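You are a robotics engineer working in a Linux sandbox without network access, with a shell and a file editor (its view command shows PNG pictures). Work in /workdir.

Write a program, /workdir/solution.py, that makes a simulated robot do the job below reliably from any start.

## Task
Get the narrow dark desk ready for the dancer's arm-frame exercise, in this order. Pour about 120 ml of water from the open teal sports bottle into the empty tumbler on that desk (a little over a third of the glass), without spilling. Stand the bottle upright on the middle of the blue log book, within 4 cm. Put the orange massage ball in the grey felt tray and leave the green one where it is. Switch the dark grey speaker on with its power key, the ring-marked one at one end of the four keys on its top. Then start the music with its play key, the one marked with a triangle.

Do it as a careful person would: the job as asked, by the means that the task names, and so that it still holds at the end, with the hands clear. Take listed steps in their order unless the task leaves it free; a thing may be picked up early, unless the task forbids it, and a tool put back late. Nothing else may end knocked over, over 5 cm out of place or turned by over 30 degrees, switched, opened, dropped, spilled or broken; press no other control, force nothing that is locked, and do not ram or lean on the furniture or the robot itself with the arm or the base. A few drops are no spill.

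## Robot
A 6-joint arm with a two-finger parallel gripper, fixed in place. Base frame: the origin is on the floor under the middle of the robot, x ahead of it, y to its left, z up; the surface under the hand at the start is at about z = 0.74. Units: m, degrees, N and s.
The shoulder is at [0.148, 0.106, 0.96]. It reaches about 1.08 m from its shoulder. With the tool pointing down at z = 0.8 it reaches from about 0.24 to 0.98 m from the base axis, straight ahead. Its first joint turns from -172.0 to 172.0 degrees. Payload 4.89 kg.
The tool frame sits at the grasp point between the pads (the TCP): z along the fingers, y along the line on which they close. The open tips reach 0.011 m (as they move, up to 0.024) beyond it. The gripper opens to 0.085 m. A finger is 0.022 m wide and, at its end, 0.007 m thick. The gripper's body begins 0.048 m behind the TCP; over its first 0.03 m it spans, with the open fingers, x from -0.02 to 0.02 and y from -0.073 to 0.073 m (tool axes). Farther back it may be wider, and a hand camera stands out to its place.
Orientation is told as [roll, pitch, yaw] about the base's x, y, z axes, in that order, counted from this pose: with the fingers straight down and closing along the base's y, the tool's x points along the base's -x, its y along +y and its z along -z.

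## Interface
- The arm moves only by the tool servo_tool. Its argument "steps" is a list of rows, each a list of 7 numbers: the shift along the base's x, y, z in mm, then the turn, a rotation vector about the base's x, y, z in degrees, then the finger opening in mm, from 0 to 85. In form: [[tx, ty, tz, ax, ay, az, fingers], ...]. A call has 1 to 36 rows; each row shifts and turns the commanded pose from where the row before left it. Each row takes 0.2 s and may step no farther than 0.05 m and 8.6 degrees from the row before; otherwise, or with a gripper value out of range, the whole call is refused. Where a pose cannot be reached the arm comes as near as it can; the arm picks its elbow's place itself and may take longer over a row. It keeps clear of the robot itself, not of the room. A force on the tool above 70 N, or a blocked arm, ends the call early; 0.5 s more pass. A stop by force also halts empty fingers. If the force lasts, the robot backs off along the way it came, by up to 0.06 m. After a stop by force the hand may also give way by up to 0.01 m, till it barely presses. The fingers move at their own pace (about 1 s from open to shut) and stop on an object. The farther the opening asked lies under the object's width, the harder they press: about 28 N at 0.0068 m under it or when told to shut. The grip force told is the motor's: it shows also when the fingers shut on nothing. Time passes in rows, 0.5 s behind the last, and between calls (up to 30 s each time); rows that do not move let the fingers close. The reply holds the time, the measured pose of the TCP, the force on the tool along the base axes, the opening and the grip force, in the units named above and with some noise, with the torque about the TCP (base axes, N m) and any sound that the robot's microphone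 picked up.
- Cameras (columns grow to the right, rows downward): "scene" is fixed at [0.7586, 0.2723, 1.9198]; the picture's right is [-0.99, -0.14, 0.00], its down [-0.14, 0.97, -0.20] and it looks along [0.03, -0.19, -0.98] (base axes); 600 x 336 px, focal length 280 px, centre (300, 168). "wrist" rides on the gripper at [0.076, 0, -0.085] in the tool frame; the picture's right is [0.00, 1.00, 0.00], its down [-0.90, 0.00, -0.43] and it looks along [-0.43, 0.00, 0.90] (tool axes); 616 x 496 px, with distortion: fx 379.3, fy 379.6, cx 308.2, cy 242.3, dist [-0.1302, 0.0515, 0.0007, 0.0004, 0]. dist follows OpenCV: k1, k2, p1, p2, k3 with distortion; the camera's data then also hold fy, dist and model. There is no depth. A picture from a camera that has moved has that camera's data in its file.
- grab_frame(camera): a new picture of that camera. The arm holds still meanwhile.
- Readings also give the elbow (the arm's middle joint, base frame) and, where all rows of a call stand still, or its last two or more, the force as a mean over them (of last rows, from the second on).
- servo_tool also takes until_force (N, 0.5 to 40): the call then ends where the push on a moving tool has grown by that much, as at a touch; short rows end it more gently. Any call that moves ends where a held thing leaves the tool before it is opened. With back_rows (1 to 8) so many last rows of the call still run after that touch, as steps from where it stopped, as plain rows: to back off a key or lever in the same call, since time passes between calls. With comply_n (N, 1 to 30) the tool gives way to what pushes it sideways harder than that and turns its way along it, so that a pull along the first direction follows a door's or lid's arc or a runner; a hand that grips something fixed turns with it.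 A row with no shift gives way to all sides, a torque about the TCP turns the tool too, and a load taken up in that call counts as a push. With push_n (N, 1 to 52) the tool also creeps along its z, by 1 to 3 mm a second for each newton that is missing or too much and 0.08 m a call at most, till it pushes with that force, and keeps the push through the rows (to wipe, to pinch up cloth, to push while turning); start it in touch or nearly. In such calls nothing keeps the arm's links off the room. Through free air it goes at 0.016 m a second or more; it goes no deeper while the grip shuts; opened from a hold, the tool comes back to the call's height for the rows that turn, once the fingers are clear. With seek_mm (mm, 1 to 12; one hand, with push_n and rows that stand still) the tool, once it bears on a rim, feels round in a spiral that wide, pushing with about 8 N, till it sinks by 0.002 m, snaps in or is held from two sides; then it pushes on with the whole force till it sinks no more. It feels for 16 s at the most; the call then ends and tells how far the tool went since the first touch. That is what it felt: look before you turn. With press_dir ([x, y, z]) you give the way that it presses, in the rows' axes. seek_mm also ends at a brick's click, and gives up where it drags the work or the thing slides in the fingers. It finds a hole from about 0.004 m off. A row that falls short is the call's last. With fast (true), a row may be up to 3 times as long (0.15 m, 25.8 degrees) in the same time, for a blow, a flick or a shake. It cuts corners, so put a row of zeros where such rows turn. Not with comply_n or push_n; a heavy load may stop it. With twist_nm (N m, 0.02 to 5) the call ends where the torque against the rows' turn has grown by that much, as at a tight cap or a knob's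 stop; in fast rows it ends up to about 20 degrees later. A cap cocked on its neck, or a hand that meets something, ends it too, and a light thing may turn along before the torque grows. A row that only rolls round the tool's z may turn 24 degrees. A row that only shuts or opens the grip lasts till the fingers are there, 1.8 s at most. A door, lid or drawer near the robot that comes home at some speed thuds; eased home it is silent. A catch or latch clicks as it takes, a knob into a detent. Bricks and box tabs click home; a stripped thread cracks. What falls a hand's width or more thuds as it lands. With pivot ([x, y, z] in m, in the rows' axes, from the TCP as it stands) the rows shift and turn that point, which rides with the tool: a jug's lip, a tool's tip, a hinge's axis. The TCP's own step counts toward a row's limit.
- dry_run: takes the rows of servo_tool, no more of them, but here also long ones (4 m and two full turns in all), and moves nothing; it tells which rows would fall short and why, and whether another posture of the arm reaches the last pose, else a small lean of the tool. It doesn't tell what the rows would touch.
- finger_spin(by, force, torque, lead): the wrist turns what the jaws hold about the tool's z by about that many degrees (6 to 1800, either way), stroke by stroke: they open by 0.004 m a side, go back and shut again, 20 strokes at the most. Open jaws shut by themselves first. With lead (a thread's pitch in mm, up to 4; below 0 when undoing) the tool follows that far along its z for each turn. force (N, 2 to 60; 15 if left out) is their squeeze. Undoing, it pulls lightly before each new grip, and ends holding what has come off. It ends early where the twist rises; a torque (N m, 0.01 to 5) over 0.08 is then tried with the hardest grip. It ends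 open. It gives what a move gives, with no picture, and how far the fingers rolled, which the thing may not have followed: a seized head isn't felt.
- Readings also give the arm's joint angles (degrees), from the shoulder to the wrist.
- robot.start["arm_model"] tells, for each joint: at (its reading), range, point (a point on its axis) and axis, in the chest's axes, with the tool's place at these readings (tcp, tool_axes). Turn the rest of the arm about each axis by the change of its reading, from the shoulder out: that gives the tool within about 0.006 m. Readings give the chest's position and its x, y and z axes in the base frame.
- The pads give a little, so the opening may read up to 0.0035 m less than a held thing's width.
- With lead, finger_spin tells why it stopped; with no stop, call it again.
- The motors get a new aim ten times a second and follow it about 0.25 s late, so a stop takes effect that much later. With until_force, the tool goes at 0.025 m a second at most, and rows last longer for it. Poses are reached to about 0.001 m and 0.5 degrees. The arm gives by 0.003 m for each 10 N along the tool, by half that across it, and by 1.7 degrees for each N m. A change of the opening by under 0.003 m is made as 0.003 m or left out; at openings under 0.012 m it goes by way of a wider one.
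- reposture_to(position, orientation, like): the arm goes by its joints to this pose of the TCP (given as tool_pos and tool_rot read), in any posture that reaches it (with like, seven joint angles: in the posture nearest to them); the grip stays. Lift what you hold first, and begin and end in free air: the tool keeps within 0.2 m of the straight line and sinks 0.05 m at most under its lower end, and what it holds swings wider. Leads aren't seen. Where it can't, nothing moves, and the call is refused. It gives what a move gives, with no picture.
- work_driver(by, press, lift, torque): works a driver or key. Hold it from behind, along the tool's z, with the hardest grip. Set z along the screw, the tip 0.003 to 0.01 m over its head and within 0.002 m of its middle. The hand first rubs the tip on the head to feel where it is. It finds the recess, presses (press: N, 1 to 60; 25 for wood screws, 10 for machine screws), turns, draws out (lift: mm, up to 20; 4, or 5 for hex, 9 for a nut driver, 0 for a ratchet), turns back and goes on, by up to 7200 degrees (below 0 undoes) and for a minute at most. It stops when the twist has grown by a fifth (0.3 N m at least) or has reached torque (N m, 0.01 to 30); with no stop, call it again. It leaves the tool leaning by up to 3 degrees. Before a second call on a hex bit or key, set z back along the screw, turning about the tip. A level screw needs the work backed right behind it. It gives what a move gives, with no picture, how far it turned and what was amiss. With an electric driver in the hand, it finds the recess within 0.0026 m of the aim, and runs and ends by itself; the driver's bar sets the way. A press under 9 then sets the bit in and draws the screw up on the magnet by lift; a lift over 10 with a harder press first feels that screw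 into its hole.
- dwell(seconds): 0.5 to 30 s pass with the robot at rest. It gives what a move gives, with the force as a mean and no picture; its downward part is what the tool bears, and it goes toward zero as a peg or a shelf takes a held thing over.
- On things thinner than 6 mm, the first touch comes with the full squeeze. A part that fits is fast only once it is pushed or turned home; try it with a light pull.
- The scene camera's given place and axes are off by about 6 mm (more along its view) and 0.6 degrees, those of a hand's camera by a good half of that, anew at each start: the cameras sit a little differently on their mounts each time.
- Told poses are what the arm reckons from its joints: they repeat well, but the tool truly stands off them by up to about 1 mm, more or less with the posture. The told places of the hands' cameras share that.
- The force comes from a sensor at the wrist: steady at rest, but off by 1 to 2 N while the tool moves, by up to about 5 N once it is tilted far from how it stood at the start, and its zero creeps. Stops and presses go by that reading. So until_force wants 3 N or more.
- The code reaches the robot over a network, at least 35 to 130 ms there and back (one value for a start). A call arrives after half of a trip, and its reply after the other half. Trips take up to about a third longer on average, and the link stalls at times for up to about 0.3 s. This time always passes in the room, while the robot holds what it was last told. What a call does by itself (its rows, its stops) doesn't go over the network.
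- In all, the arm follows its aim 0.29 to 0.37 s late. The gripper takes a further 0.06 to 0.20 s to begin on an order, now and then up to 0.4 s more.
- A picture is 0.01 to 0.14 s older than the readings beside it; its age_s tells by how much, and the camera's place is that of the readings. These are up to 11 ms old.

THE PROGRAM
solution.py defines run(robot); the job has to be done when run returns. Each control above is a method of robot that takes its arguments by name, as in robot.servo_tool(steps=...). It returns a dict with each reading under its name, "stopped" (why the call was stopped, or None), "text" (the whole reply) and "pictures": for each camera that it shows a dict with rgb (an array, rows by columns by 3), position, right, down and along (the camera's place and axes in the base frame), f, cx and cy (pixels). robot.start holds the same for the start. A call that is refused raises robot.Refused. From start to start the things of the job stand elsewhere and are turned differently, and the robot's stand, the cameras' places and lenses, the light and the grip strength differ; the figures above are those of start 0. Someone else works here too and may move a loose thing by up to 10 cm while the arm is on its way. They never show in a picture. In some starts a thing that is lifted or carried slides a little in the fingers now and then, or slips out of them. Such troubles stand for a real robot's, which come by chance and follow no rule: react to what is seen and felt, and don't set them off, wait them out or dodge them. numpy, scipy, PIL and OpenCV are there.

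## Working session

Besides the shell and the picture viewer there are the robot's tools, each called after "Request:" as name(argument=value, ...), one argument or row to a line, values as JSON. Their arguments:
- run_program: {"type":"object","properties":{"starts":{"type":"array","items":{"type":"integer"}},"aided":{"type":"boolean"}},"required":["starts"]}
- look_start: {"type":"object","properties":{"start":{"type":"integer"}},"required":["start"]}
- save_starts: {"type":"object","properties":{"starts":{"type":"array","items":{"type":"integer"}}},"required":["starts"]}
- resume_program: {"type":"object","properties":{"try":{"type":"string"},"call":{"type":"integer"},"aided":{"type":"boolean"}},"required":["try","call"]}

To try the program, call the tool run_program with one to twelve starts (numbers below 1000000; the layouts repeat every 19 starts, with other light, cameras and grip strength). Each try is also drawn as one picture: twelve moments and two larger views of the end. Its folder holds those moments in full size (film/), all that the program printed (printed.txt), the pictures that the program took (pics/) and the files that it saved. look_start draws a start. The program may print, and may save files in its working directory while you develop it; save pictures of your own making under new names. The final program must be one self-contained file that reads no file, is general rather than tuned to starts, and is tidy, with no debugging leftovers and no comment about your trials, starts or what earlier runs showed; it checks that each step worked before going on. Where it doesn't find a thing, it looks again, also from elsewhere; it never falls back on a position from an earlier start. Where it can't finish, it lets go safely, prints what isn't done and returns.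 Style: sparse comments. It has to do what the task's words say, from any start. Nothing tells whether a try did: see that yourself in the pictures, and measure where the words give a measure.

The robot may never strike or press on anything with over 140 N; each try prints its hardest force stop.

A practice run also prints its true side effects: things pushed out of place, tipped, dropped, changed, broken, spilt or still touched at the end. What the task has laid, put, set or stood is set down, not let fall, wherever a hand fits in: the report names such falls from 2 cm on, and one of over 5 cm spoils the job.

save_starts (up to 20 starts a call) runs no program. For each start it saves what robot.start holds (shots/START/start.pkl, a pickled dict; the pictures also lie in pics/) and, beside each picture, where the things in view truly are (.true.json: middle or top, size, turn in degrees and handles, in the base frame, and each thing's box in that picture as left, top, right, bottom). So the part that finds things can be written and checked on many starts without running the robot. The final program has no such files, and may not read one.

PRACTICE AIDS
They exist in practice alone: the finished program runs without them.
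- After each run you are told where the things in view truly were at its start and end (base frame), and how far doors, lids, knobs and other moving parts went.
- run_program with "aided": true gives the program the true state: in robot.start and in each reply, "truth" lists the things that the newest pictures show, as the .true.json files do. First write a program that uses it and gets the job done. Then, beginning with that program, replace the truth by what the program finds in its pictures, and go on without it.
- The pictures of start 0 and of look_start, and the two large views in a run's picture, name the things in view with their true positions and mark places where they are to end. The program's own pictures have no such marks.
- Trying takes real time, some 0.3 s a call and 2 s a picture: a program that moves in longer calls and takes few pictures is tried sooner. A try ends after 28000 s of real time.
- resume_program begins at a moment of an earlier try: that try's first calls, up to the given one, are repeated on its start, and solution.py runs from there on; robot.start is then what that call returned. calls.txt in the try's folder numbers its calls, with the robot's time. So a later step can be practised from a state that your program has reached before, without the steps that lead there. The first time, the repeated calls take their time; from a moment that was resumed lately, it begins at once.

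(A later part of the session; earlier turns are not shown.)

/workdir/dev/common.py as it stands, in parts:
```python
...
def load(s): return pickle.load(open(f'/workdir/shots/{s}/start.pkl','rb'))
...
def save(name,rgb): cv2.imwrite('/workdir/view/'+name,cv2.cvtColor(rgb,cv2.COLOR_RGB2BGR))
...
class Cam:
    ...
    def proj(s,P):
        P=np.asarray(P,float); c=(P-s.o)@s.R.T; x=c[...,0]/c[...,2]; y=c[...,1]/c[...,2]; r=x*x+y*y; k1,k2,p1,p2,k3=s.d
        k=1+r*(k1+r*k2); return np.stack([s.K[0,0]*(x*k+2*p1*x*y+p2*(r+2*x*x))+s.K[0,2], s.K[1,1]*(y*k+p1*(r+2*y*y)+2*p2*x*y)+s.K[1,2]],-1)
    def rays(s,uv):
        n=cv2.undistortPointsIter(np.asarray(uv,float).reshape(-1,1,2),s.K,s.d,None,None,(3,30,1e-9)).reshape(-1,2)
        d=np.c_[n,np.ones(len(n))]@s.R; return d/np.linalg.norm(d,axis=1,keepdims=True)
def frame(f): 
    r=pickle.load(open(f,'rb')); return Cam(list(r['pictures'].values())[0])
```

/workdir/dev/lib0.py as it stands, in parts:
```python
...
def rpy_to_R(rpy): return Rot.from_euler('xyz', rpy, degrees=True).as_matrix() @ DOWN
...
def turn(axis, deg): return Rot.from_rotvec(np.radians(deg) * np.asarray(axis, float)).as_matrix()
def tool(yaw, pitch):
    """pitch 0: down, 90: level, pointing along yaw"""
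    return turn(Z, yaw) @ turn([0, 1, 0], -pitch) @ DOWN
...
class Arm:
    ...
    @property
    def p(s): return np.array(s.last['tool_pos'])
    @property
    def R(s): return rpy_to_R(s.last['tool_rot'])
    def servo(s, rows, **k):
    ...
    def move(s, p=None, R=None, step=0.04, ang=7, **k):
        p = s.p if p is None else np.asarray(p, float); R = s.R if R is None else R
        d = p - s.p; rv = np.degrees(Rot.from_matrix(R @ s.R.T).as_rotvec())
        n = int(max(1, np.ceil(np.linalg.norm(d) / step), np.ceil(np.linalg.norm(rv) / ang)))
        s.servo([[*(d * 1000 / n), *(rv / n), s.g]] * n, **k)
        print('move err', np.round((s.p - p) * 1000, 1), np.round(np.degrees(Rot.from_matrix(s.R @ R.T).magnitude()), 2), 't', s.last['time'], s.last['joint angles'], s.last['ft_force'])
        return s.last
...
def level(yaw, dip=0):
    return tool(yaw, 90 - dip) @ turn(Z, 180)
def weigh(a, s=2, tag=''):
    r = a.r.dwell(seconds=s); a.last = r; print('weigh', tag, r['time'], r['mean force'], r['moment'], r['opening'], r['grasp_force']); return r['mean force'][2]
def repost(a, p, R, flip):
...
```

View /workdir/view/a.png

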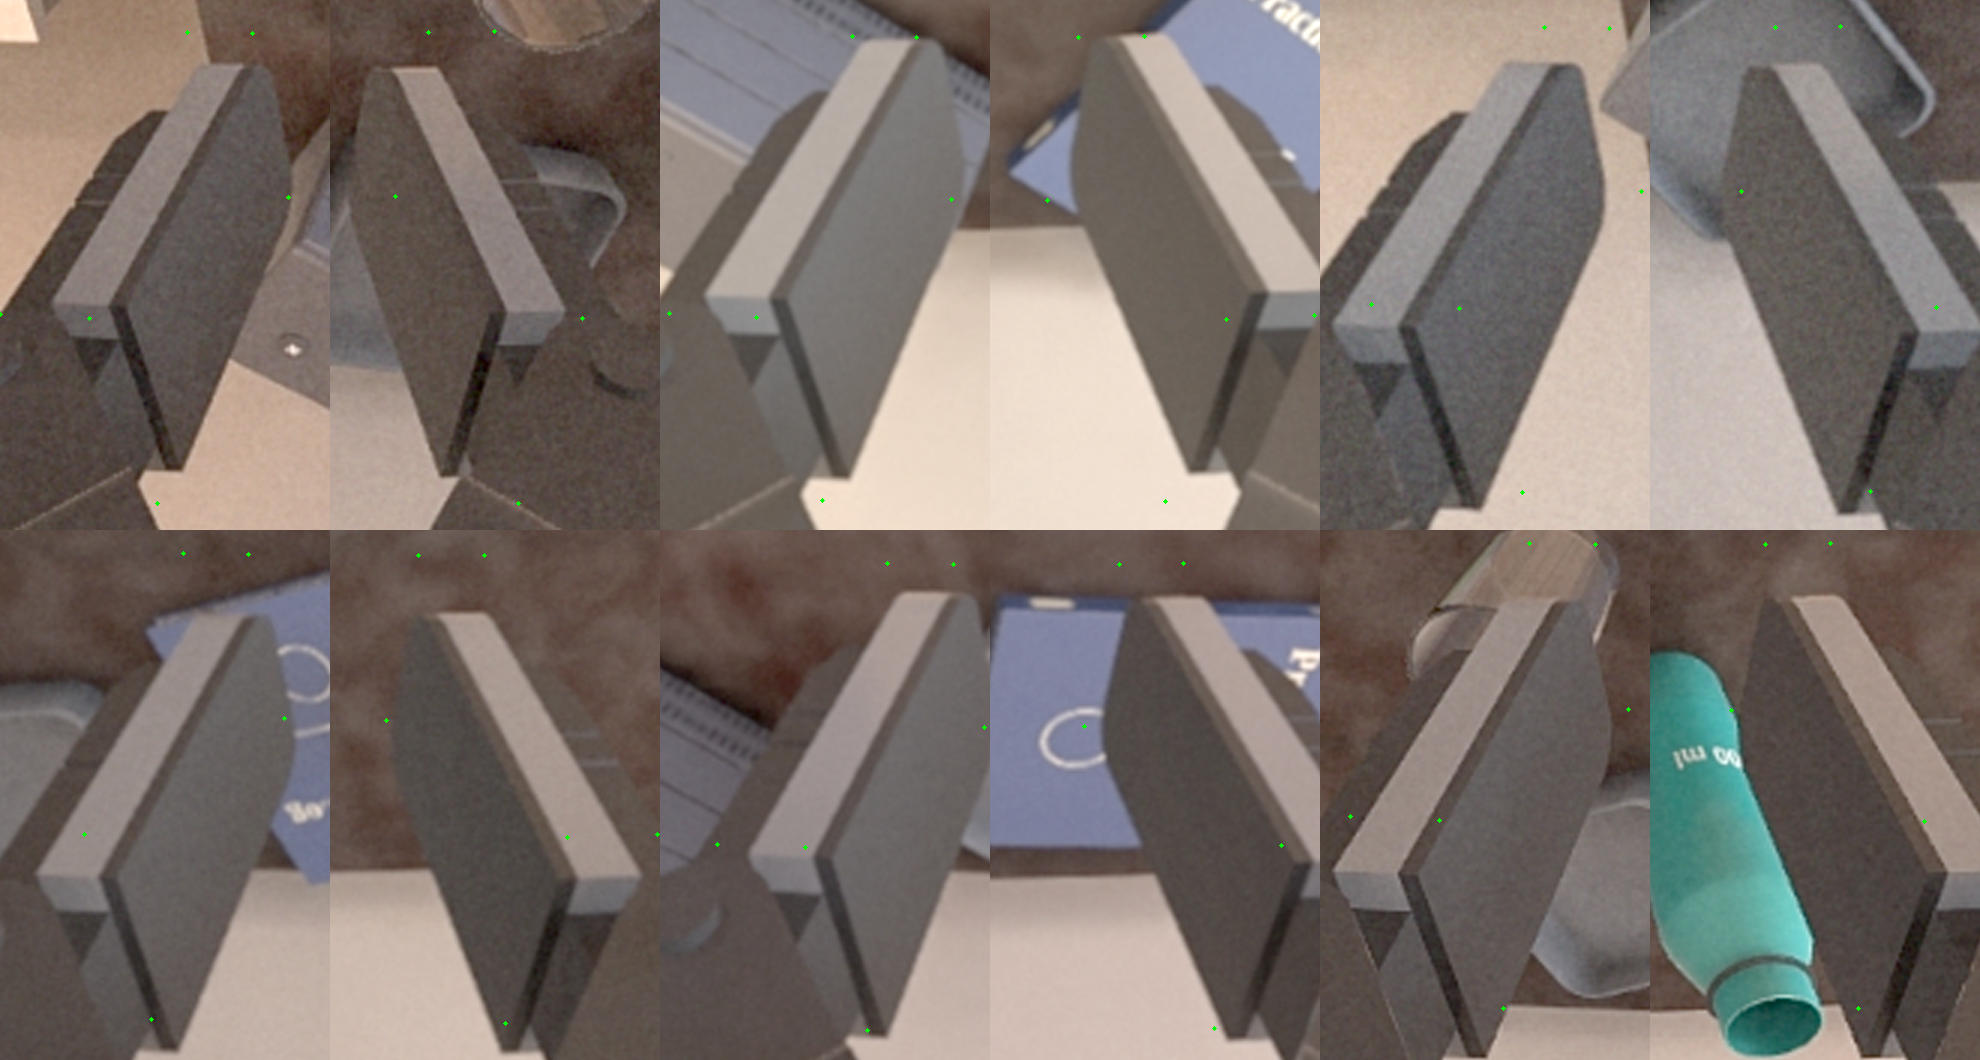

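```bash
cd /workdir
cd dev; cat > e4.py <<'E'
def run(robot):
    import builtins
    a = Arm(robot); seen = {}
    def look(tag):
        r = a.look(tag=tag); r['pose'] = (a.p, a.R)
        pickle.dump(r, open(f'f{a.n:03d}_wrist_{tag}.pkl', 'wb'))
        for t in r.get('truth', []):
            n = t['name'] + ('G' if t['name'] == 'massage ball' and t['yaw'] == 180 else '')
            seen[n] = np.array(t['centre'])
    for t in robot.start['truth']:
        seen[t['name'] + ('G' if t['name'] == 'massage ball' and t['yaw'] == 180 else '')] = np.array(t['centre'])
    for y in (0.4, 0.05, -0.3):
        a.move([0.53, y, 1.25], tool(0, 0)); look('survey')
    for n in ('practice log book', 'sports bottle', 'tumbler', 'felt tray', 'massage ball', 'speaker play key'):
        if n not in seen: print('no', n); continue
        c = seen[n]; az = np.degrees(np.arctan2(c[1], c[0] - 0.06)); d = turn(Z, az)[:, 0]
        back = 0.05 if np.hypot(c[0], c[1]) > 0.7 else 0.02
        a.move([c[0] - back * d[0], c[1] - back * d[1], 1.06 if 'bottle' in n else 1.01], tool(az, 0)); look(n.split()[-1])
    a.look('scene')
E
sed -i "s/        print('move err'.*/        if np.linalg.norm(s.p - p) > 0.003: print('move err', np.round((s.p - p) * 1000, 1), s.last['joint angles'])/" lib0.py; cat lib0.py e4.py > ../solution.py
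```

```text
(no output)
```

Request:
run_program(
  starts=[0,1,2,3,4,5,6,7,8,9],
  aided=true,
)

```text
start 0: the program ran to its end; ended at 25 s after 19 calls; force stops 0; side effects: none; picture: runs/005_start0/film.png
truly, at the start (base frame, m): sports bottle middle [0.806, 0.192, 0.844], turned -4.0 degrees; tumbler middle [0.64, 0.018, 0.786], turned 28.0 degrees; practice log book middle [0.813, 0.431, 0.746], turned 168.0 degrees; massage ball middle [0.672, -0.222, 0.771], turned 119.0 degrees; felt tray middle [0.869, 0.031, 0.755], turned 77.0 degrees; speaker power key middle [0.897, -0.257, 0.859], slid to -0.0 (shut 0.0, open 0.002); speaker play key middle [0.87, -0.291, 0.859], slid to -0.0 (shut 0.0, open 0.002); massage ball middle [0.658, -0.33, 0.771], turned 180.0 degrees; speaker volume up key middle [0.816, -0.361, 0.859], slid to -0.0 (shut 0.0, open 0.002); speaker volume down key middle [0.843, -0.326, 0.859], slid to -0.0 (shut 0.0, open 0.002)
truly, at the end (base frame, m): sports bottle middle [0.806, 0.192, 0.844], turned -4.0 degrees; tumbler middle [0.64, 0.018, 0.786], turned 28.0 degrees; practice log book middle [0.813, 0.431, 0.746], turned 168.0 degrees; massage ball middle [0.672, -0.222, 0.771], turned 119.0 degrees; felt tray middle [0.869, 0.031, 0.755], turned 77.0 degrees; speaker power key middle [0.897, -0.257, 0.859], slid to -0.0 (shut 0.0, open 0.002); speaker play key middle [0.87, -0.291, 0.859], slid to -0.0 (shut 0.0, open 0.002); speaker volume down key middle [0.843, -0.326, 0.859], slid to -0.0 (shut 0.0, open 0.002); speaker volume up key middle [0.816, -0.361, 0.859], slid to -0.0 (shut 0.0, open 0.002); portable speaker middle [0.846, -0.301, 0.799], turned -128.0 degrees; massage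 ball middle [0.658, -0.33, 0.771], turned 180.0 degrees
truly, parts that move: speaker power key slides from 0 (shut) to 2 (open) mm: -0 at the start, -0 to -0 on the way, -0 at the end; speaker play key slides from 0 (shut) to 2 (open) mm: -0 at the start, -0 to -0 on the way, -0 at the end; speaker volume up key slides from 0 (shut) to 2 (open) mm: -0 at the start, -0 to -0 on the way, -0 at the end; speaker volume down key slides from 0 (shut) to 2 (open) mm: -0 at the start, -0 to -0 on the way, -0 at the end; desk drawer slides from 0 (shut) to 300 (open) mm: 0 at the start, 0 to 0 on the way, 0 at the end

start 1: the program ran to its end; ended at 25 s after 19 calls; force stops 0; side effects: none; picture: runs/005_start1/film.png
truly, at the start (base frame, m): sports bottle middle [0.674, 0.434, 0.844], turned -148.0 degrees; tumbler middle [0.573, 0.065, 0.786], turned 146.0 degrees; practice log book middle [0.827, 0.201, 0.746], turned -36.0 degrees; massage ball middle [0.597, -0.121, 0.771], turned 117.0 degrees; felt tray middle [0.81, -0.086, 0.755], turned -174.0 degrees; massage ball middle [0.57, -0.308, 0.771], turned 180.0 degrees
truly, at the end (base frame, m): sports bottle middle [0.674, 0.434, 0.844], turned -148.0 degrees; tumbler middle [0.573, 0.065, 0.786], turned 146.0 degrees; practice log book middle [0.827, 0.201, 0.746], turned -36.0 degrees; massage ball middle [0.597, -0.121, 0.771], turned 117.0 degrees; felt tray middle [0.81, -0.086, 0.755], turned -174.0 degrees; speaker power key middle [0.847, -0.306, 0.859], slid to -0.0 (shut 0.0, open 0.002); speaker play key middle [0.82, -0.341, 0.859], slid to -0.0 (shut 0.0, open 0.002); speaker volume down key middle [0.793, -0.376, 0.859], slid to -0.0 (shut 0.0, open 0.002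); speaker volume up key middle [0.766, -0.41, 0.859], slid to -0.0 (shut 0.0, open 0.002); portable speaker middle [0.796, -0.351, 0.799], turned -128.0 degrees; massage ball middle [0.57, -0.308, 0.771], turned 180.0 degrees
truly, parts that move: speaker power key slides from 0 (shut) to 2 (open) mm: -0 at the start, -0 to -0 on the way, -0 at the end; speaker play key slides from 0 (shut) to 2 (open) mm: -0 at the start, -0 to -0 on the way, -0 at the end; desk drawer slides from 0 (shut) to 300 (open) mm: 0 at the start, 0 to 0 on the way, 0 at the end; speaker volume down key slides from 0 (shut) to 2 (open) mm: -0 at the start, -0 to -0 on the way, -0 at the end; speaker volume up key slides from 0 (shut) to 2 (open) mm: -0 at the start, -0 to -0 on the way, -0 at the end

start 2: the program ran to its end; ended at 24 s after 19 calls; force stops 0; side effects: none; picture: runs/005_start2/film.png
truly, at the start (base frame, m): sports bottle middle [0.454, 0.264, 0.844], turned 117.0 degrees; tumbler middle [0.449, -0.024, 0.786], turned 5.0 degrees; practice log book middle [0.726, 0.325, 0.746], turned -73.0 degrees; massage ball middle [0.521, -0.44, 0.771], turned 127.0 degrees; felt tray middle [0.725, -0.048, 0.755], turned 106.0 degrees; sports bottle cap middle [0.55, 0.33, 0.748], turned 180.0 degrees
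truly, at the end (base frame, m): sports bottle middle [0.454, 0.264, 0.844], turned 117.0 degrees; tumbler middle [0.449, -0.024, 0.786], turned 5.0 degrees; practice log book middle [0.726, 0.325, 0.746], turned -73.0 degrees; massage ball middle [0.521, -0.44, 0.771], turned 127.0 degrees; felt tray middle [0.725, -0.048, 0.755], turned 106.0 degrees; speaker power key middle [0.797, -0.307, 0.859], slid to -0.0 (shut 0.0, open 0.002); speaker play key middle [0.77, -0.341, 0.859], slid to -0.0 (shut 0.0, open 0.002); speaker volume down key middle [0.743, -0.376, 0.859], slid to -0.0 (shut 0.0, open 0.002); speaker volume up key middle [0.716, -0.411, 0.859], slid to -0.0 (shut 0.0, open 0.002); portable speaker middle [0.746, -0.351, 0.799], turned -128.0 degrees; massage ball middle [0.52, -0.349, 0.771], turned 180.0 degrees
truly, parts that move: speaker power key slides from 0 (shut) to 2 (open) mm: -0 at the start, -0 to -0 on the way, -0 at the end; speaker play key slides from 0 (shut) to 2 (open) mm: -0 at the start, -0 to -0 on the way, -0 at the end; speaker volume up key slides from 0 (shut) to 2 (open) mm: -0 at the start, -0 to -0 on the way, -0 at the end; desk drawer slides from 0 (shut) to 300 (open) mm: 0 at the start, 0 to 0 on the way, 0 at the end; speaker volume down key slides from 0 (shut) to 2 (open) mm: -0 at the start, -0 to -0 on the way, -0 at the end

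start 3: the program ran to its end; ended at 27 s after 19 calls; force stops 0; side effects: none; picture: runs/005_start3/film.png
truly, at the start (base frame, m): sports bottle middle [0.518, 0.149, 0.844], turned 161.0 degrees; tumbler middle [0.67, -0.055, 0.786], turned -13.0 degrees; practice log book middle [0.845, 0.334, 0.746], turned 90.0 degrees; massage ball middle [0.529, -0.148, 0.771], turned 121.0 degrees; felt tray middle [0.836, -0.06, 0.755], turned 132.0 degrees; speaker power key middle [0.847, -0.306, 0.859], slid to -0.0 (shut 0.0, open 0.002); speaker play key middle [0.82, -0.341, 0.859], slid to -0.0 (shut 0.0, open 0.002); massage ball middle [0.57, -0.315, 0.771], turned 180.0 degrees; speaker volume up key middle [0.766, -0.41, 0.859], slid to -0.0 (shut 0.0, open 0.002); speaker volume down key middle [0.793, -0.376, 0.859], slid to -0.0 (shut 0.0, open 0.002); portable speaker middle [0.796, -0.351, 0.799], turned -128.0 degrees
truly, at the end (base frame, m): sports bottle middle [0.518, 0.149, 0.844], turned 161.0 degrees; tumbler middle [0.67, -0.055, 0.786], turned -13.0 degrees; practice log book middle [0.845, 0.334, 0.746], turned 90.0 degrees; massage ball middle [0.529, -0.148, 0.771], turned 121.0 degrees; felt tray middle [0.836, -0.06, 0.755], turned 132.0 degrees; speaker power key middle [0.847, -0.306, 0.859], slid to -0.0 (shut 0.0, open 0.002); speaker play key middle [0.82, -0.341, 0.859], slid to -0.0 (shut 0.0, open 0.002); speaker volume down key middle [0.793, -0.376, 0.859], slid to -0.0 (shut 0.0, open 0.002); speaker volume up key middle [0.766, -0.41, 0.859], slid to -0.0 (shut 0.0, open 0.002); portable speaker middle [0.796, -0.351, 0.799], turned -128.0 degrees; massage ball middle [0.57, -0.315, 0.771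], turned 180.0 degrees
truly, parts that move: speaker power key slides from 0 (shut) to 2 (open) mm: -0 at the start, -0 to -0 on the way, -0 at the end; speaker play key slides from 0 (shut) to 2 (open) mm: -0 at the start, -0 to -0 on the way, -0 at the end; speaker volume up key slides from 0 (shut) to 2 (open) mm: -0 at the start, -0 to -0 on the way, -0 at the end; speaker volume down key slides from 0 (shut) to 2 (open) mm: -0 at the start, -0 to -0 on the way, -0 at the end; desk drawer slides from 0 (shut) to 300 (open) mm: 0 at the start, 0 to 0 on the way, 0 at the end

start 4: the program ran to its end; ended at 26 s after 19 calls; force stops 0; side effects: none; picture: runs/005_start4/film.png
truly, at the start (base frame, m): sports bottle middle [0.546, 0.167, 0.844], turned 86.0 degrees; tumbler middle [0.557, -0.044, 0.786], turned 160.0 degrees; practice log book middle [0.856, 0.273, 0.746], turned -87.0 degrees; massage ball middle [0.55, -0.288, 0.771], turned -10.0 degrees; felt tray middle [0.826, -0.034, 0.755], turned -118.0 degrees; speaker power key middle [0.847, -0.306, 0.859], slid to -0.0 (shut 0.0, open 0.002); speaker play key middle [0.82, -0.341, 0.859], slid to -0.0 (shut 0.0, open 0.002); massage ball middle [0.491, -0.38, 0.771], turned 180.0 degrees
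truly, at the end (base frame, m): sports bottle middle [0.546, 0.167, 0.844], turned 86.0 degrees; tumbler middle [0.557, -0.044, 0.786], turned 160.0 degrees; practice log book middle [0.856, 0.273, 0.746], turned -87.0 degrees; massage ball middle [0.55, -0.288, 0.771], turned -10.0 degrees; felt tray middle [0.826, -0.034, 0.755], turned -118.0 degrees; speaker power key middle [0.847, -0.306, 0.859], slid to -0.0 (shut 0.0, open 0.002); speaker play key middle [0.82, -0.341, 0.859], slid to -0.0 (shut 0.0, open 0.002); speaker volume down key middle [0.793, -0.376, 0.859], slid to -0.0 (shut 0.0, open 0.002); speaker volume up key middle [0.766, -0.41, 0.859], slid to -0.0 (shut 0.0, open 0.002); portable speaker middle [0.796, -0.351, 0.799], turned -128.0 degrees; massage ball middle [0.491, -0.38, 0.771], turned 180.0 degrees
truly, parts that move: speaker power key slides from 0 (shut) to 2 (open) mm: -0 at the start, -0 to -0 on the way, -0 at the end; speaker play key slides from 0 (shut) to 2 (open) mm: -0 at the start, -0 to -0 on the way, -0 at the end; desk drawer slides from 0 (shut) to 300 (open) mm: 0 at the start, 0 to 0 on the way, 0 at the end; speaker volume up key slides from 0 (shut) to 2 (open) mm: -0 at the start, -0 to -0 on the way, -0 at the end; speaker volume down key slides from 0 (shut) to 2 (open) mm: -0 at the start, -0 to -0 on the way, -0 at the end

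start 5: the program ran to its end; ended at 22 s after 19 calls; force stops 0; side effects: none; picture: runs/005_start5/film.png
truly, at the start (base frame, m): sports bottle middle [0.505, 0.303, 0.844], turned 122.0 degrees; tumbler middle [0.541, 0.155, 0.786], turned 175.0 degrees; practice log book middle [0.821, 0.342, 0.746], turned 166.0 degrees; massage ball middle [0.636, -0.087, 0.771], turned -14.0 degrees; felt tray middle [0.69, 0.118, 0.755], turned -107.0 degrees
truly, at the end (base frame, m): sports bottle middle [0.505, 0.303, 0.844], turned 122.0 degrees; tumbler middle [0.541, 0.155, 0.786], turned 175.0 degrees; practice log book middle [0.821, 0.342, 0.746], turned 166.0 degrees; massage ball middle [0.636, -0.087, 0.771], turned -14.0 degrees; felt tray middle [0.69, 0.118, 0.755], turned -107.0 degrees; speaker power key middle [0.847, -0.256, 0.859], slid to -0.0 (shut 0.0, open 0.002); speaker play key middle [0.82, -0.291, 0.859], slid to -0.0 (shut 0.0, open 0.002); speaker volume down key middle [0.793, -0.326, 0.859], slid to -0.0 (shut 0.0, open 0.002); speaker volume up key middle [0.766, -0.36, 0.859], slid to -0.0 (shut 0.0, open 0.002); portable speaker middle [0.796, -0.301, 0.799], turned -128.0 degrees; massage ball middle [0.528, -0.33, 0.771], turned 180.0 degrees
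truly, parts that move: speaker play key slides from 0 (shut) to 2 (open) mm: -0 at the start, -0 to -0 on the way, -0 at the end; speaker power key slides from 0 (shut) to 2 (open) mm: -0 at the start, -0 to -0 on the way, -0 at the end; desk drawer slides from 0 (shut) to 300 (open) mm: 0 at the start, 0 to 0 on the way, 0 at the end; speaker volume up key slides from 0 (shut) to 2 (open) mm: -0 at the start, -0 to -0 on the way, -0 at the end; speaker volume down key slides from 0 (shut) to 2 (open) mm: -0 at the start, -0 to -0 on the way, -0 at the end

start 6: the program ran to its end; ended at 25 s after 19 calls; force stops 0; side effects: none; picture: runs/005_start6/film.png
truly, at the start (base frame, m): sports bottle middle [0.581, 0.239, 0.844], turned -60.0 degrees; tumbler middle [0.72, 0.262, 0.786], turned 106.0 degrees; practice log book middle [0.823, 0.466, 0.746], turned -141.0 degrees; massage ball middle [0.535, -0.09, 0.771], turned -79.0 degrees; felt tray middle [0.765, 0.075, 0.755], turned -156.0 degrees; speaker power key middle [0.847, -0.207, 0.859], slid to -0.0 (shut 0.0, open 0.002); speaker play key middle [0.82, -0.241, 0.859], slid to -0.0 (shut 0.0, open 0.002)
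truly, at the end (base frame, m): sports bottle middle [0.581, 0.239, 0.844], turned -60.0 degrees; tumbler middle [0.72, 0.262, 0.786], turned 106.0 degrees; practice log book middle [0.823, 0.466, 0.746], turned -141.0 degrees; massage ball middle [0.535, -0.09, 0.771], turned -79.0 degrees; felt tray middle [0.765, 0.075, 0.755], turned -156.0 degrees; speaker power key middle [0.847, -0.207, 0.859], slid to -0.0 (shut 0.0, open 0.002); speaker play key middle [0.82, -0.241, 0.859], slid to -0.0 (shut 0.0, open 0.002); speaker volume down key middle [0.793, -0.276, 0.859], slid to -0.0 (shut 0.0, open 0.002); speaker volume up key middle [0.766, -0.311, 0.859], slid to -0.0 (shut 0.0, open 0.002); portable speaker middle [0.796, -0.251, 0.799], turned -128.0 degrees; massage ball middle [0.57, -0.2, 0.771], turned 180.0 degrees
truly, parts that move: speaker power key slides from 0 (shut) to 2 (open) mm: -0 at the start, -0 to -0 on the way, -0 at the end; speaker play key slides from 0 (shut) to 2 (open) mm: -0 at the start, -0 to -0 on the way, -0 at the end; desk drawer slides from 0 (shut) to 300 (open) mm: 0 at the start, 0 to 0 on the way, 0 at the end; speaker volume down key slides from 0 (shut) to 2 (open) mm: -0 at the start, -0 to -0 on the way, -0 at the end; speaker volume up key slides from 0 (shut) to 2 (open) mm: -0 at the start, -0 to -0 on the way, -0 at the end

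start 7: the program ran to its end; ended at 22 s after 19 calls; force stops 0; side effects: none; picture: runs/005_start7/film.png
truly, at the start (base frame, m): sports bottle middle [0.726, 0.384, 0.844], turned -26.0 degrees; tumbler middle [0.69, -0.034, 0.786], turned 159.0 degrees; practice log book middle [0.796, 0.201, 0.746], turned -163.0 degrees; massage ball middle [0.541, -0.024, 0.771], turned -136.0 degrees; felt tray middle [0.842, -0.008, 0.755], turned -173.0 degrees; sports bottle cap middle [0.6, 0.38, 0.748], turned 180.0 degrees
truly, at the end (base frame, m): sports bottle middle [0.726, 0.384, 0.844], turned -26.0 degrees; tumbler middle [0.69, -0.034, 0.786], turned 159.0 degrees; practice log book middle [0.796, 0.201, 0.746], turned -163.0 degrees; massage ball middle [0.541, -0.024, 0.771], turned -136.0 degrees; felt tray middle [0.842, -0.008, 0.755], turned -173.0 degrees; speaker power key middle [0.847, -0.257, 0.859], slid to -0.0 (shut 0.0, open 0.002); speaker play key middle [0.82, -0.291, 0.859], slid to -0.0 (shut 0.0, open 0.002); speaker volume down key middle [0.793, -0.326, 0.859], slid to -0.0 (shut 0.0, open 0.002); speaker volume up key middle [0.766, -0.361, 0.859], slid to -0.0 (shut 0.0, open 0.002); portable speaker middle [0.796, -0.301, 0.799], turned -128.0 degrees; massage ball middle [0.626, -0.33, 0.771], turned 180.0 degrees
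truly, parts that move: speaker power key slides from 0 (shut) to 2 (open) mm: -0 at the start, -0 to -0 on the way, -0 at the end; speaker play key slides from 0 (shut) to 2 (open) mm: -0 at the start, -0 to -0 on the way, -0 at the end; desk drawer slides from 0 (shut) to 300 (open) mm: 0 at the start, 0 to 0 on the way, 0 at the end; speaker volume down key slides from 0 (shut) to 2 (open) mm: -0 at the start, -0 to -0 on the way, -0 at the end; speaker volume up key slides from 0 (shut) to 2 (open) mm: -0 at the start, -0 to -0 on the way, -0 at the end

start 8: the program ran to its end; ended at 27 s after 19 calls; force stops 0; side effects: none; picture: runs/005_start8/film.png
truly, at the start (base frame, m): sports bottle middle [0.498, 0.285, 0.844], turned -99.0 degrees; tumbler middle [0.739, 0.198, 0.786], turned 35.0 degrees; practice log book middle [0.76, 0.407, 0.746], turned 27.0 degrees; massage ball middle [0.461, 0.107, 0.771], turned -107.0 degrees; felt tray middle [0.763, -0.017, 0.755], turned 84.0 degrees; speaker power key middle [0.797, -0.256, 0.859], slid to -0.0 (shut 0.0, open 0.002); speaker play key middle [0.77, -0.291, 0.859], slid to -0.0 (shut 0.0, open 0.002); massage ball middle [0.52, -0.209, 0.771], turned 180.0 degrees; speaker volume down key middle [0.743, -0.326, 0.859], slid to -0.0 (shut 0.0, open 0.002); portable speaker middle [0.746, -0.301, 0.799], turned -128.0 degrees
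truly, at the end (base frame, m): sports bottle middle [0.498, 0.285, 0.844], turned -99.0 degrees; tumbler middle [0.739, 0.198, 0.786], turned 35.0 degrees; practice log book middle [0.76, 0.407, 0.746], turned 27.0 degrees; massage ball middle [0.461, 0.107, 0.771], turned -107.0 degrees; felt tray middle [0.763, -0.017, 0.755], turned 84.0 degrees; speaker power key middle [0.797, -0.256, 0.859], slid to -0.0 (shut 0.0, open 0.002); speaker play key middle [0.77, -0.291, 0.859], slid to -0.0 (shut 0.0, open 0.002); speaker volume down key middle [0.743, -0.326, 0.859], slid to -0.0 (shut 0.0, open 0.002); speaker volume up key middle [0.716, -0.36, 0.859], slid to -0.0 (shut 0.0, open 0.002); portable speaker middle [0.746, -0.301, 0.799], turned -128.0 degrees; massage ball middle [0.52, -0.209, 0.771], turned 180.0 degrees
truly, parts that move: speaker power key slides from 0 (shut) to 2 (open) mm: -0 at the start, -0 to -0 on the way, -0 at the end; speaker play key slides from 0 (shut) to 2 (open) mm: -0 at the start, -0 to -0 on the way, -0 at the end; speaker volume down key slides from 0 (shut) to 2 (open) mm: -0 at the start, -0 to -0 on the way, -0 at the end; speaker volume up key slides from 0 (shut) to 2 (open) mm: -0 at the start, -0 to -0 on the way, -0 at the end; desk drawer slides from 0 (shut) to 300 (open) mm: 0 at the start, 0 to 0 on the way, 0 at the end

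start 9: the program ran to its end; ended at 23 s after 19 calls; force stops 0; side effects: none; picture: runs/005_start9/film.png
truly, at the start (base frame, m): sports bottle middle [0.688, 0.186, 0.844], turned -35.0 degrees; tumbler middle [0.611, -0.012, 0.786], turned 73.0 degrees; practice log book middle [0.884, 0.17, 0.746], turned 180.0 degrees; massage ball middle [0.548, -0.389, 0.771], turned 54.0 degrees; felt tray middle [0.855, -0.044, 0.755], turned -114.0 degrees; sports bottle cap middle [0.65, 0.33, 0.748], turned 180.0 degrees
truly, at the end (base frame, m): sports bottle middle [0.688, 0.186, 0.844], turned -35.0 degrees; tumbler middle [0.611, -0.012, 0.786], turned 73.0 degrees; practice log book middle [0.884, 0.17, 0.746], turned 180.0 degrees; massage ball middle [0.548, -0.389, 0.771], turned 54.0 degrees; felt tray middle [0.855, -0.044, 0.755], turned -114.0 degrees; speaker power key middle [0.897, -0.307, 0.859], slid to -0.0 (shut 0.0, open 0.002); speaker play key middle [0.87, -0.341, 0.859], slid to -0.0 (shut 0.0, open 0.002); speaker volume down key middle [0.843, -0.376, 0.859], slid to -0.0 (shut 0.0, open 0.002); speaker volume up key middle [0.816, -0.411, 0.859], slid to -0.0 (shut 0.0, open 0.002); portable speaker middle [0.846, -0.351, 0.799], turned -128.0 degrees; massage ball middle [0.664, -0.38, 0.771], turned 180.0 degrees
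truly, parts that move: speaker power key slides from 0 (shut) to 2 (open) mm: -0 at the start, -0 to -0 on the way, -0 at the end; speaker play key slides from 0 (shut) to 2 (open) mm: -0 at the start, -0 to -0 on the way, -0 at the end; desk drawer slides from 0 (shut) to 300 (open) mm: 0 at the start, 0 to 0 on the way, 0 at the end; speaker volume up key slides from 0 (shut) to 2 (open) mm: -0 at the start, -0 to -0 on the way, -0 at the end; speaker volume down key slides from 0 (shut) to 2 (open) mm: -0 at the start, -0 to -0 on the way, -0 at the end
```

```bash
cd /workdir/dev; cat > fitfingers.py <<'E'
from common import *
from lib0 import *
import glob
from scipy.optimize import least_squares
from scipy.ndimage import map_coordinates as mc
def edges(m):
    x0,x1,y1,y2,z1,z2,y0,xb=m
    E=[]
    for s in (-1,1):
        E+=[((x0,s*y1,z1+.002),(x0,s*y1,z2-.002),(0,s,0),12),((x0,s*y2,z1+.002),(x0,s*y2,z1+.022),(0,-s,0),10),
            ((x1,s*(y1+.001),z1),(x1,s*(y2-.001),z1),(1,0,0),5),((x0,s*(y1+.001),z2),(x0,s*(y2-.001),z2),(0,0,-1),4)]
    P=np.concatenate([np.linspace(a,b,n) for a,b,_,n in E]); T=np.concatenate([np.tile(np.subtract(b,a),(n,1)) for a,b,_,n in E]); N=np.concatenate([np.tile(k,(n,1)) for a,b,k,n in E])
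    return P,T,N.astype(float)
def adj(c,x):
    import copy; k=copy.copy(c); k.o=c.o+x[:3]@c.R; k.R=Rot.from_rotvec(x[3:]).as_matrix()@c.R; return k
def normals(c,P,T,N):
    u=c.proj(P); t=c.proj(P+T*.01)-u; n=np.c_[-t[:,1],t[:,0]]; n/=np.linalg.norm(n,axis=1,keepdims=True)
    return u,n*np.sign(((c.proj(P+N*1e-4)-u)*n).sum(1))[:,None]
m0=np.array([.011,.0075,.0445,.050,-.0265,.008,.0426,-.011])
def measure(c,g,m,x,w):
    P,T,N=edges(m); u,n=normals(adj(c,x),P,T,N); s=np.arange(-w,w+.01,.25)
    q=u[:,None]+n[:,None]*s[None,:,None]; f=lambda q:mc(g,[q[...,1],q[...,0]],order=1)
    pr=f(q+n[:,None]*.7)-f(q-n[:,None]*.7); k=pr.argmax(1); ok=(k>0)&(k<len(s)-1)&(pr.max(1)>.04)
    return q[np.arange(len(u)),k],n,ok
def ball(c,C):
    u=c.proj(C); 
    if not(40<u[0]<576 and 40<u[1]<290): return None
    d=(C-c.o); D=np.linalg.norm(d); d/=D; a=np.cross(d,[1,0,0]); a/=np.linalg.norm(a); b=np.cross(d,a); t=np.linspace(0,2*np.pi,40,endpoint=False)[:,None]
    rgb=cv2.GaussianBlur(c.rgb.astype(np.float32),(0,0),.7); ch=rgb.max(2)-rgb.min(2)
    rr=np.arange(.015,.045,.0002); Q=c.proj(C+rr[None,:,None]*(np.cos(t)*a+np.sin(t)*b)[:,None]); v=mc(ch,[Q[...,1],Q[...,0]],order=1)
    k=(v[:,:-4]-v[:,4:]).argmax(1)+2; r=c.rays(Q[np.arange(40),k]); n=np.linalg.lstsq(r,np.ones(40),rcond=None)[0]
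    if np.std(r@n-1)>2e-4: return None
    return c.proj(c.o+n)
if __name__=='__main__':
  D=[]
  for s in range(10):
    d=load(s); c=Cam(d['pictures']['wrist']); R=rpy_to_R(d['tool_rot']); c.o=(c.o-d['tool_pos'])@R; c.R=c.R@R
    fs=sorted(glob.glob(f'../runs/005_start{s}/f*wrist*.pkl')); cs=[frame(f) for f in fs]
    g=np.log(np.median([k.rgb.mean(2) for k in cs[:3]+[c]],0)+8).astype(np.float32); gb=cv2.GaussianBlur(g,(0,0),2.5); g=cv2.GaussianBlur(g,(0,0),1)
    P,T,N=edges(m0); u,n=normals(c,P,T,N); G=np.stack(np.meshgrid(*[np.arange(-.012,.0121,.001)]*3),-1).reshape(-1,3)
    q=c.proj(P[None]-(G@c.R)[:,None]); f=lambda q:mc(gb,[q[...,1],q[...,0]],order=1)
    sc=np.clip(f(q+2*n)-f(q-2*n),-.15,.15).mean(1); x=np.r_[G[sc.argmax()],0,0,0]
    B=[]
    for f_,k in zip(fs,cs):
        for t in pickle.load(open(f_,'rb'))['truth']:
            if t['name']=='massage ball':
                C=np.array(t['centre']); C[2]=.7715; u=ball(k,C)
                if u is not None: B.append((k,C,u))
    D.append([c,g,x,B]); print(s,x[:3]*1000,sc.max(),len(B))
  m=m0.copy()
  for w in (6,4,2.5):
    M=[measure(c,g,m,x,w) for c,g,x,B in D]
    def res(v):
        m=np.r_[v[:6],m0[6:]]; out=[(v[:6]-m0[:6])/.004]
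        for i,((c,g,_,B),(q,n,ok)) in enumerate(zip(D,M)):
            x=v[6+6*i:12+6*i]; out+=[(((adj(c,x).proj(edges(m)[0])-q)*n).sum(1)*ok)/.5,x[:3]/.004,x[3:]/.006]
            out+=[(adj(k,x).proj(C)-u)/.6 for k,C,u in B]
        return np.concatenate(out)
    r=least_squares(res,np.r_[m[:6],np.concatenate([d[2] for d in D])],loss='soft_l1',x_scale=.001); m[:6]=r.x[:6]
    for i,d in enumerate(D): d[2]=r.x[6+6*i:12+6*i]
    print(np.round(m*1000,2),r.cost,len(r.fun),np.mean([k[2].mean() for k in M]))
  for (c,g,x,B),(q,n,ok) in zip(D,M):
    r=least_squares(lambda x:np.r_[(((adj(c,x).proj(edges(m)[0])-q)*n).sum(1)*ok)/.5,x[:3]/.004,x[3:]/.006],x,loss='soft_l1',x_scale=.001).x
    e=lambda x:np.sqrt(np.mean([((adj(k,x).proj(C)-u)**2).sum()*(np.linalg.norm(C-k.o)/.379)**2 for k,C,u in B]))
    print(np.round(x[:3]*1000,1),np.round(np.degrees(x[3:]),2),'| fingers only',np.round(r[:3]*1000,1),np.round(np.degrees(r[3:]),2),'ball mm raw %.1f fing %.1f joint %.1f'%(e(x*0),e(r),e(x)), 'res',np.round(np.std((((adj(c,x).proj(edges(m)[0])-q)*n).sum(1))[ok]),2))
E
python3 fitfingers.py
```

```text
0 [  3.  -4. -12.] 0.1473919 5
1 [-2.  1. -1.] 0.14941594 5
2 [ 1.  1. -5.] 0.14945059 3
3 [ 3.00000000e+00 -2.00000000e+00  1.04083409e-14] 0.14411822 4
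4 [-3.  5.  4.] 0.14930993 5
5 [ 1.  4. -1.] 0.14901395 4
6 [ 1.04083409e-14  3.00000000e+00 -3.00000000e+00] 0.13935852 4
7 [-1. -5. -4.] 0.14999996 3
8 [-3.  4. -2.] 0.1469825 3
9 [-1. -2.  1.] 0.14894249 3
[ 10.76   8.34  44.18  49.37 -27.39   8.32  42.6  -11.  ] 164.16577533290234 764 0.9935483870967742
[ 10.71   8.33  44.28  49.48 -27.32   8.52  42.6  -11.  ] 73.0507136599975 764 0.9612903225806452
[ 10.76   8.31  44.21  49.4  -27.34   8.39  42.6  -11.  ] 73.14597558952008 764 0.9612903225806452
[  2.1  -4.  -10.3] [ 0.23 -0.19  0.26] | fingers only [  2.4  -3.9 -10.3] [ 0.14 -0.06  0.24] ball mm raw 4.0 fing 1.3 joint 0.7 res 0.27
[-2.5  0.9 -0. ] [ 0.37 -0.24 -0.19] | fingers only [-2.2  0.9 -0. ] [ 0.4  -0.1  -0.22] ball mm raw 3.8 fing 1.2 joint 0.6 res 0.19
[ 0.4  0.6 -4.2] [ 0.06 -0.14  0.18] | fingers only [ 0.8  0.4 -4.1] [0.2  0.07 0.11] ball mm raw 2.0 fing 1.8 joint 1.1 res 0.28
[ 2.8 -1.1  0.9] [-0.27 -0.14  0.18] | fingers only [ 2.7 -1.2  0.9] [-0.24 -0.18  0.2 ] ball mm raw 5.1 fing 0.5 joint 0.4 res 0.16
[-2.3  5.3  4.8] [ 0.05 -0.02 -0.26] | fingers only [-2.1  5.4  4.8] [-0.01  0.05 -0.29] ball mm raw 6.7 fing 1.2 joint 0.8 res 0.15
[ 0.4  2.9 -0.6] [ 0.36 -0.33  0.02] | fingers only [ 0.5  3.1 -0.7] [ 0.26 -0.29 -0.  ] ball mm raw 7.2 fing 1.0 joint 0.5 res 0.16
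[-0.   2.7 -1.5] [ 0.4   0.18 -0.2 ] | fingers only [-0.1  2.6 -1.5] [ 0.47  0.14 -0.17] ball mm raw 6.2 fing 0.7 joint 0.4 res 0.15
[-1.3 -4.  -2.9] [-0.38 -0.21 -0.03] | fingers only [-1.  -4.1 -2.9] [-0.36 -0.11 -0.07] ball mm raw 8.8 fing 1.0 joint 0.4 res 0.15
[-2.3  3.5 -1.7] [ 0.09  0.04 -0.38] | fingers only [-2.4  3.7 -1.7] [-0.   -0.01 -0.37] ball mm raw 4.5 fing 1.4 joint 1.2 res 0.29
[-1.4 -1.7  0.7] [-0.32 -0.29  0.13] | fingers only [-1.2 -1.7  0.7] [-0.32 -0.18  0.09] ball mm raw 4.2 fing 0.8 joint 0.6 res 0.14
```

```bash
cd /workdir/dev; cat > geo.py <<'E'
from fitfingers import *
x0=np.r_[np.array([2.1,-4,-10.3])/1000,np.radians([.23,-.19,.26])]
fs=sorted(glob.glob('../runs/003_start0/f0*wrist*.pkl'))
for f in (fs[1],fs[4]):
    c=adj(frame(f),x0); r=cv2.GaussianBlur(c.rgb.astype(np.float32),(0,0),.7); g=r[...,1]-r[...,0]; B=np.array([.806,.192])
    for h in np.r_[np.arange(.002,.012,.004),np.arange(.14,.212,.003)]:
        d=B-c.o[:2]; D=np.linalg.norm(d); d/=D; o=[]
        for sg in (-1,1):
            rr=np.arange(.01,.045,.0001); sn=rr/D; n=np.outer(np.sqrt(1-sn**2),sg*np.array([-d[1],d[0]]))-np.outer(sn,d)
            Q=c.proj(np.c_[B+rr[:,None]*n,np.full(len(rr),.74+h)]); v=mc(r[...,0],[Q[:,1],Q[:,0]],order=1) if h>.1 else -mc(g,[Q[:,1],Q[:,0]],order=1); k=(v[6:]-v[:-6]).argmax()+3; o.append(rr[k]*1000)
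        print('%d:%.1f/%.1f'%(round(h*1000),*o),end=' ')
    print()
fs=sorted(glob.glob('../runs/004_start0/f0*glass*.pkl')); ims=[]
G=np.array([.64,.018]); t=np.linspace(0,2*np.pi,60)
for f in (fs[1],fs[3],fs[4]):
    c=adj(frame(f),x0); u=c.proj([*G,.786]).astype(int); im=np.clip((c.rgb/255.)**0.7*380,0,255).astype(np.uint8)
    im=cv2.resize(im,None,fx=4,fy=4,interpolation=cv2.INTER_CUBIC)
    for r,z,col in ((.0395,.092,(0,255,0)),(.033,0,(0,255,0))):
        for q in c.proj(np.c_[G[0]+r*np.cos(t),G[1]+r*np.sin(t),t*0+.74+z]): cv2.circle(im,tuple(int(k) for k in (q+.5)*4),1,col,-1)
    for z in np.arange(0,.09,.01):
        q=c.proj([G[0]-.031-z*.07,G[1],.74+z]); cv2.circle(im,tuple(int(k) for k in (q+.5)*4),2,(255,0,0),-1)
    ims.append(im[u[1]*4-420:u[1]*4+400,u[0]*4-310:u[0]*4+310])
save('a.png',np.hstack(ims))
E
python3 geo.py
```

```text
2:31.4/37.6 6:32.0/37.9 10:31.8/38.4 140:32.1/37.6 143:32.0/37.5 146:31.9/37.4 149:31.8/37.3 152:31.7/37.7 155:31.6/37.6 158:31.0/36.9 161:30.2/36.2 164:29.0/34.4 167:27.7/33.1 170:26.0/31.8 173:24.7/30.6 176:23.5/28.8 179:21.8/27.5 182:20.5/25.8 185:19.3/24.6 188:18.1/23.9 191:20.9/26.7 194:18.0/23.7 197:18.0/23.7 200:17.9/23.6 203:17.9/23.6 206:17.9/23.5 209:15.6/21.8 
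2:10.3/10.3 6:10.3/10.3 10:10.3/10.3 140:42.5/37.1 143:41.9/37.0 146:41.4/36.8 149:40.8/37.1 152:40.0/37.0 155:39.5/37.2 158:39.0/36.9 161:38.4/36.7 164:37.8/36.2 167:37.1/35.7 170:36.6/12.5 173:27.2/33.2 176:25.4/31.8 179:23.6/30.5 182:22.1/28.3 185:20.3/27.0 188:20.9/26.4 191:21.0/26.8 194:20.4/26.5 197:18.8/25.3 200:18.0/23.8 203:18.0/23.8 206:18.1/23.8 209:17.7/23.5 
```

View /workdir/view/a.png

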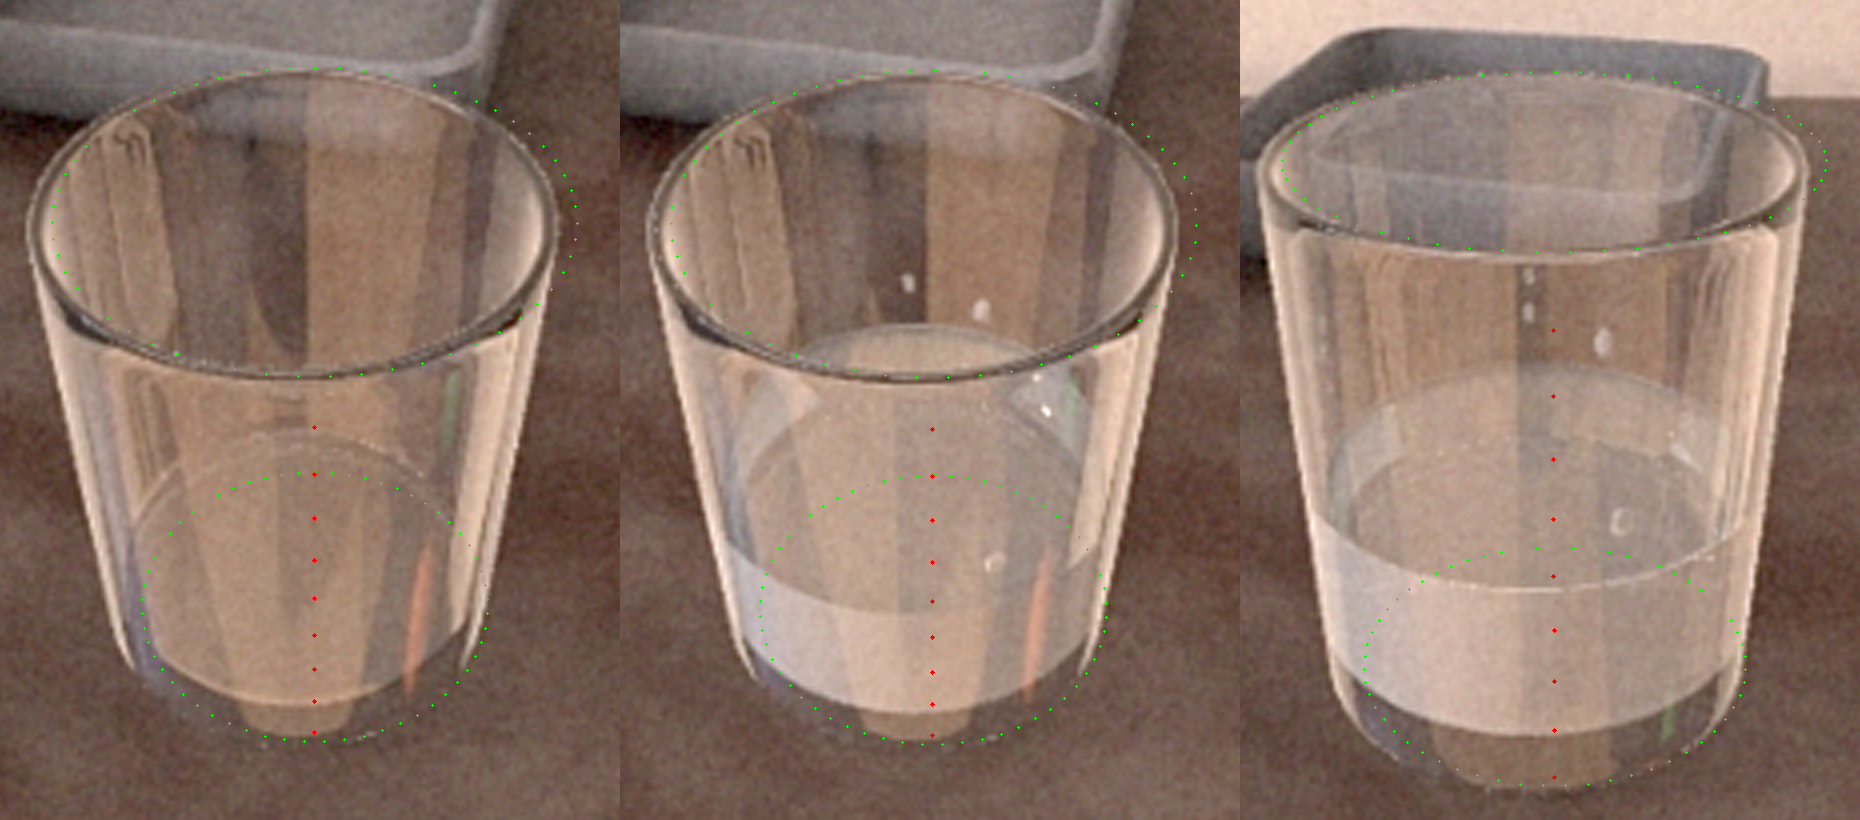

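```bash
cd /workdir/dev; cat > t.py <<'E'
from fitfingers import *
np.set_printoptions(precision=4,suppress=True)
d=load(0); c=Cam(d['pictures']['wrist']); R=rpy_to_R(d['tool_rot']); Ro=c.R@R; o=(c.o-d['tool_pos'])@R; print(o,Ro.ravel())
for f in sorted(glob.glob('../runs/005_start0/f*wrist*.pkl'))[::3]:
    k=frame(f); p,R=pickle.load(open(f,'rb'))['pose']; print((k.o-p)@R,np.degrees(Rot.from_matrix((k.R@R)@Ro.T).as_rotvec()))
for f in sorted(glob.glob('../runs/003_start0/f0*wrist*.pkl')):
    k=frame(f); R=k.R.T@Ro; print(f[-20:],k.o-R@o,R[:,2],k.o)
E
python3 t.py; grep -A3 '"name": "sports bottle"' ../runs/003_start0/pics/*.json | head -3; ls ../runs/003_start0/pics | head
```

```text
[ 0.0761  0.0015 -0.084 ] [-0.0004  1.     -0.0022 -0.9021 -0.0014 -0.4314 -0.4314  0.0018  0.9021]
[ 0.0764  0.0016 -0.0841] [0.0103 0.0013 0.0067]
[ 0.076   0.0013 -0.0837] [ 0.0801 -0.0697  0.0309]
[ 0.0763  0.0017 -0.0839] [-0.0834  0.04    0.1219]
/f002_wrist_side.pkl [0.6059 0.195  0.88  ] [0.9999 0.0051 0.0028] [0.5217 0.1931 0.9559]
/f003_wrist_side.pkl [0.6852 0.1948 0.8591] [0.9847 0.0008 0.1744] [0.5892 0.1929 0.9194]
/f004_wrist_side.pkl [0.6854 0.1961 0.9891] [0.9999 0.0046 0.0034] [0.6012 0.1944 1.0649]
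f005_wrist_above.pkl [0.8068 0.1949 0.9896] [0.9999 0.0038 0.0043] [0.7225 0.1932 1.0653]
f006_wrist_above.pkl [0.8049 0.1956 0.91  ] [ 1.      0.0043 -0.0062] [0.7214 0.1933 0.9866]
007_wrist_around.pkl [0.8058 0.1956 0.8493] [0.9999 0.0038 0.0043] [0.7215 0.1939 0.925 ]
08_wrist_gripped.pkl [0.8057 0.1953 0.8494] [0.9999 0.0037 0.0047] [0.7214 0.1934 0.9251]
wrist_near_glass.pkl [0.6396 0.162  0.9605] [0.9999 0.0037 0.0043] [0.5553 0.1602 1.0362]
011_wrist_tilt40.pkl [0.6396 0.161  0.9618] [ 1.     -0.0006 -0.0007] [0.5556 0.1112 1.0193]
000_scene.json
000_scene.png
000_wrist.json
000_wrist.png
004_scene.json
004_scene.png
007_wrist.json
007_wrist.png
009_wrist.json
009_wrist.png
```

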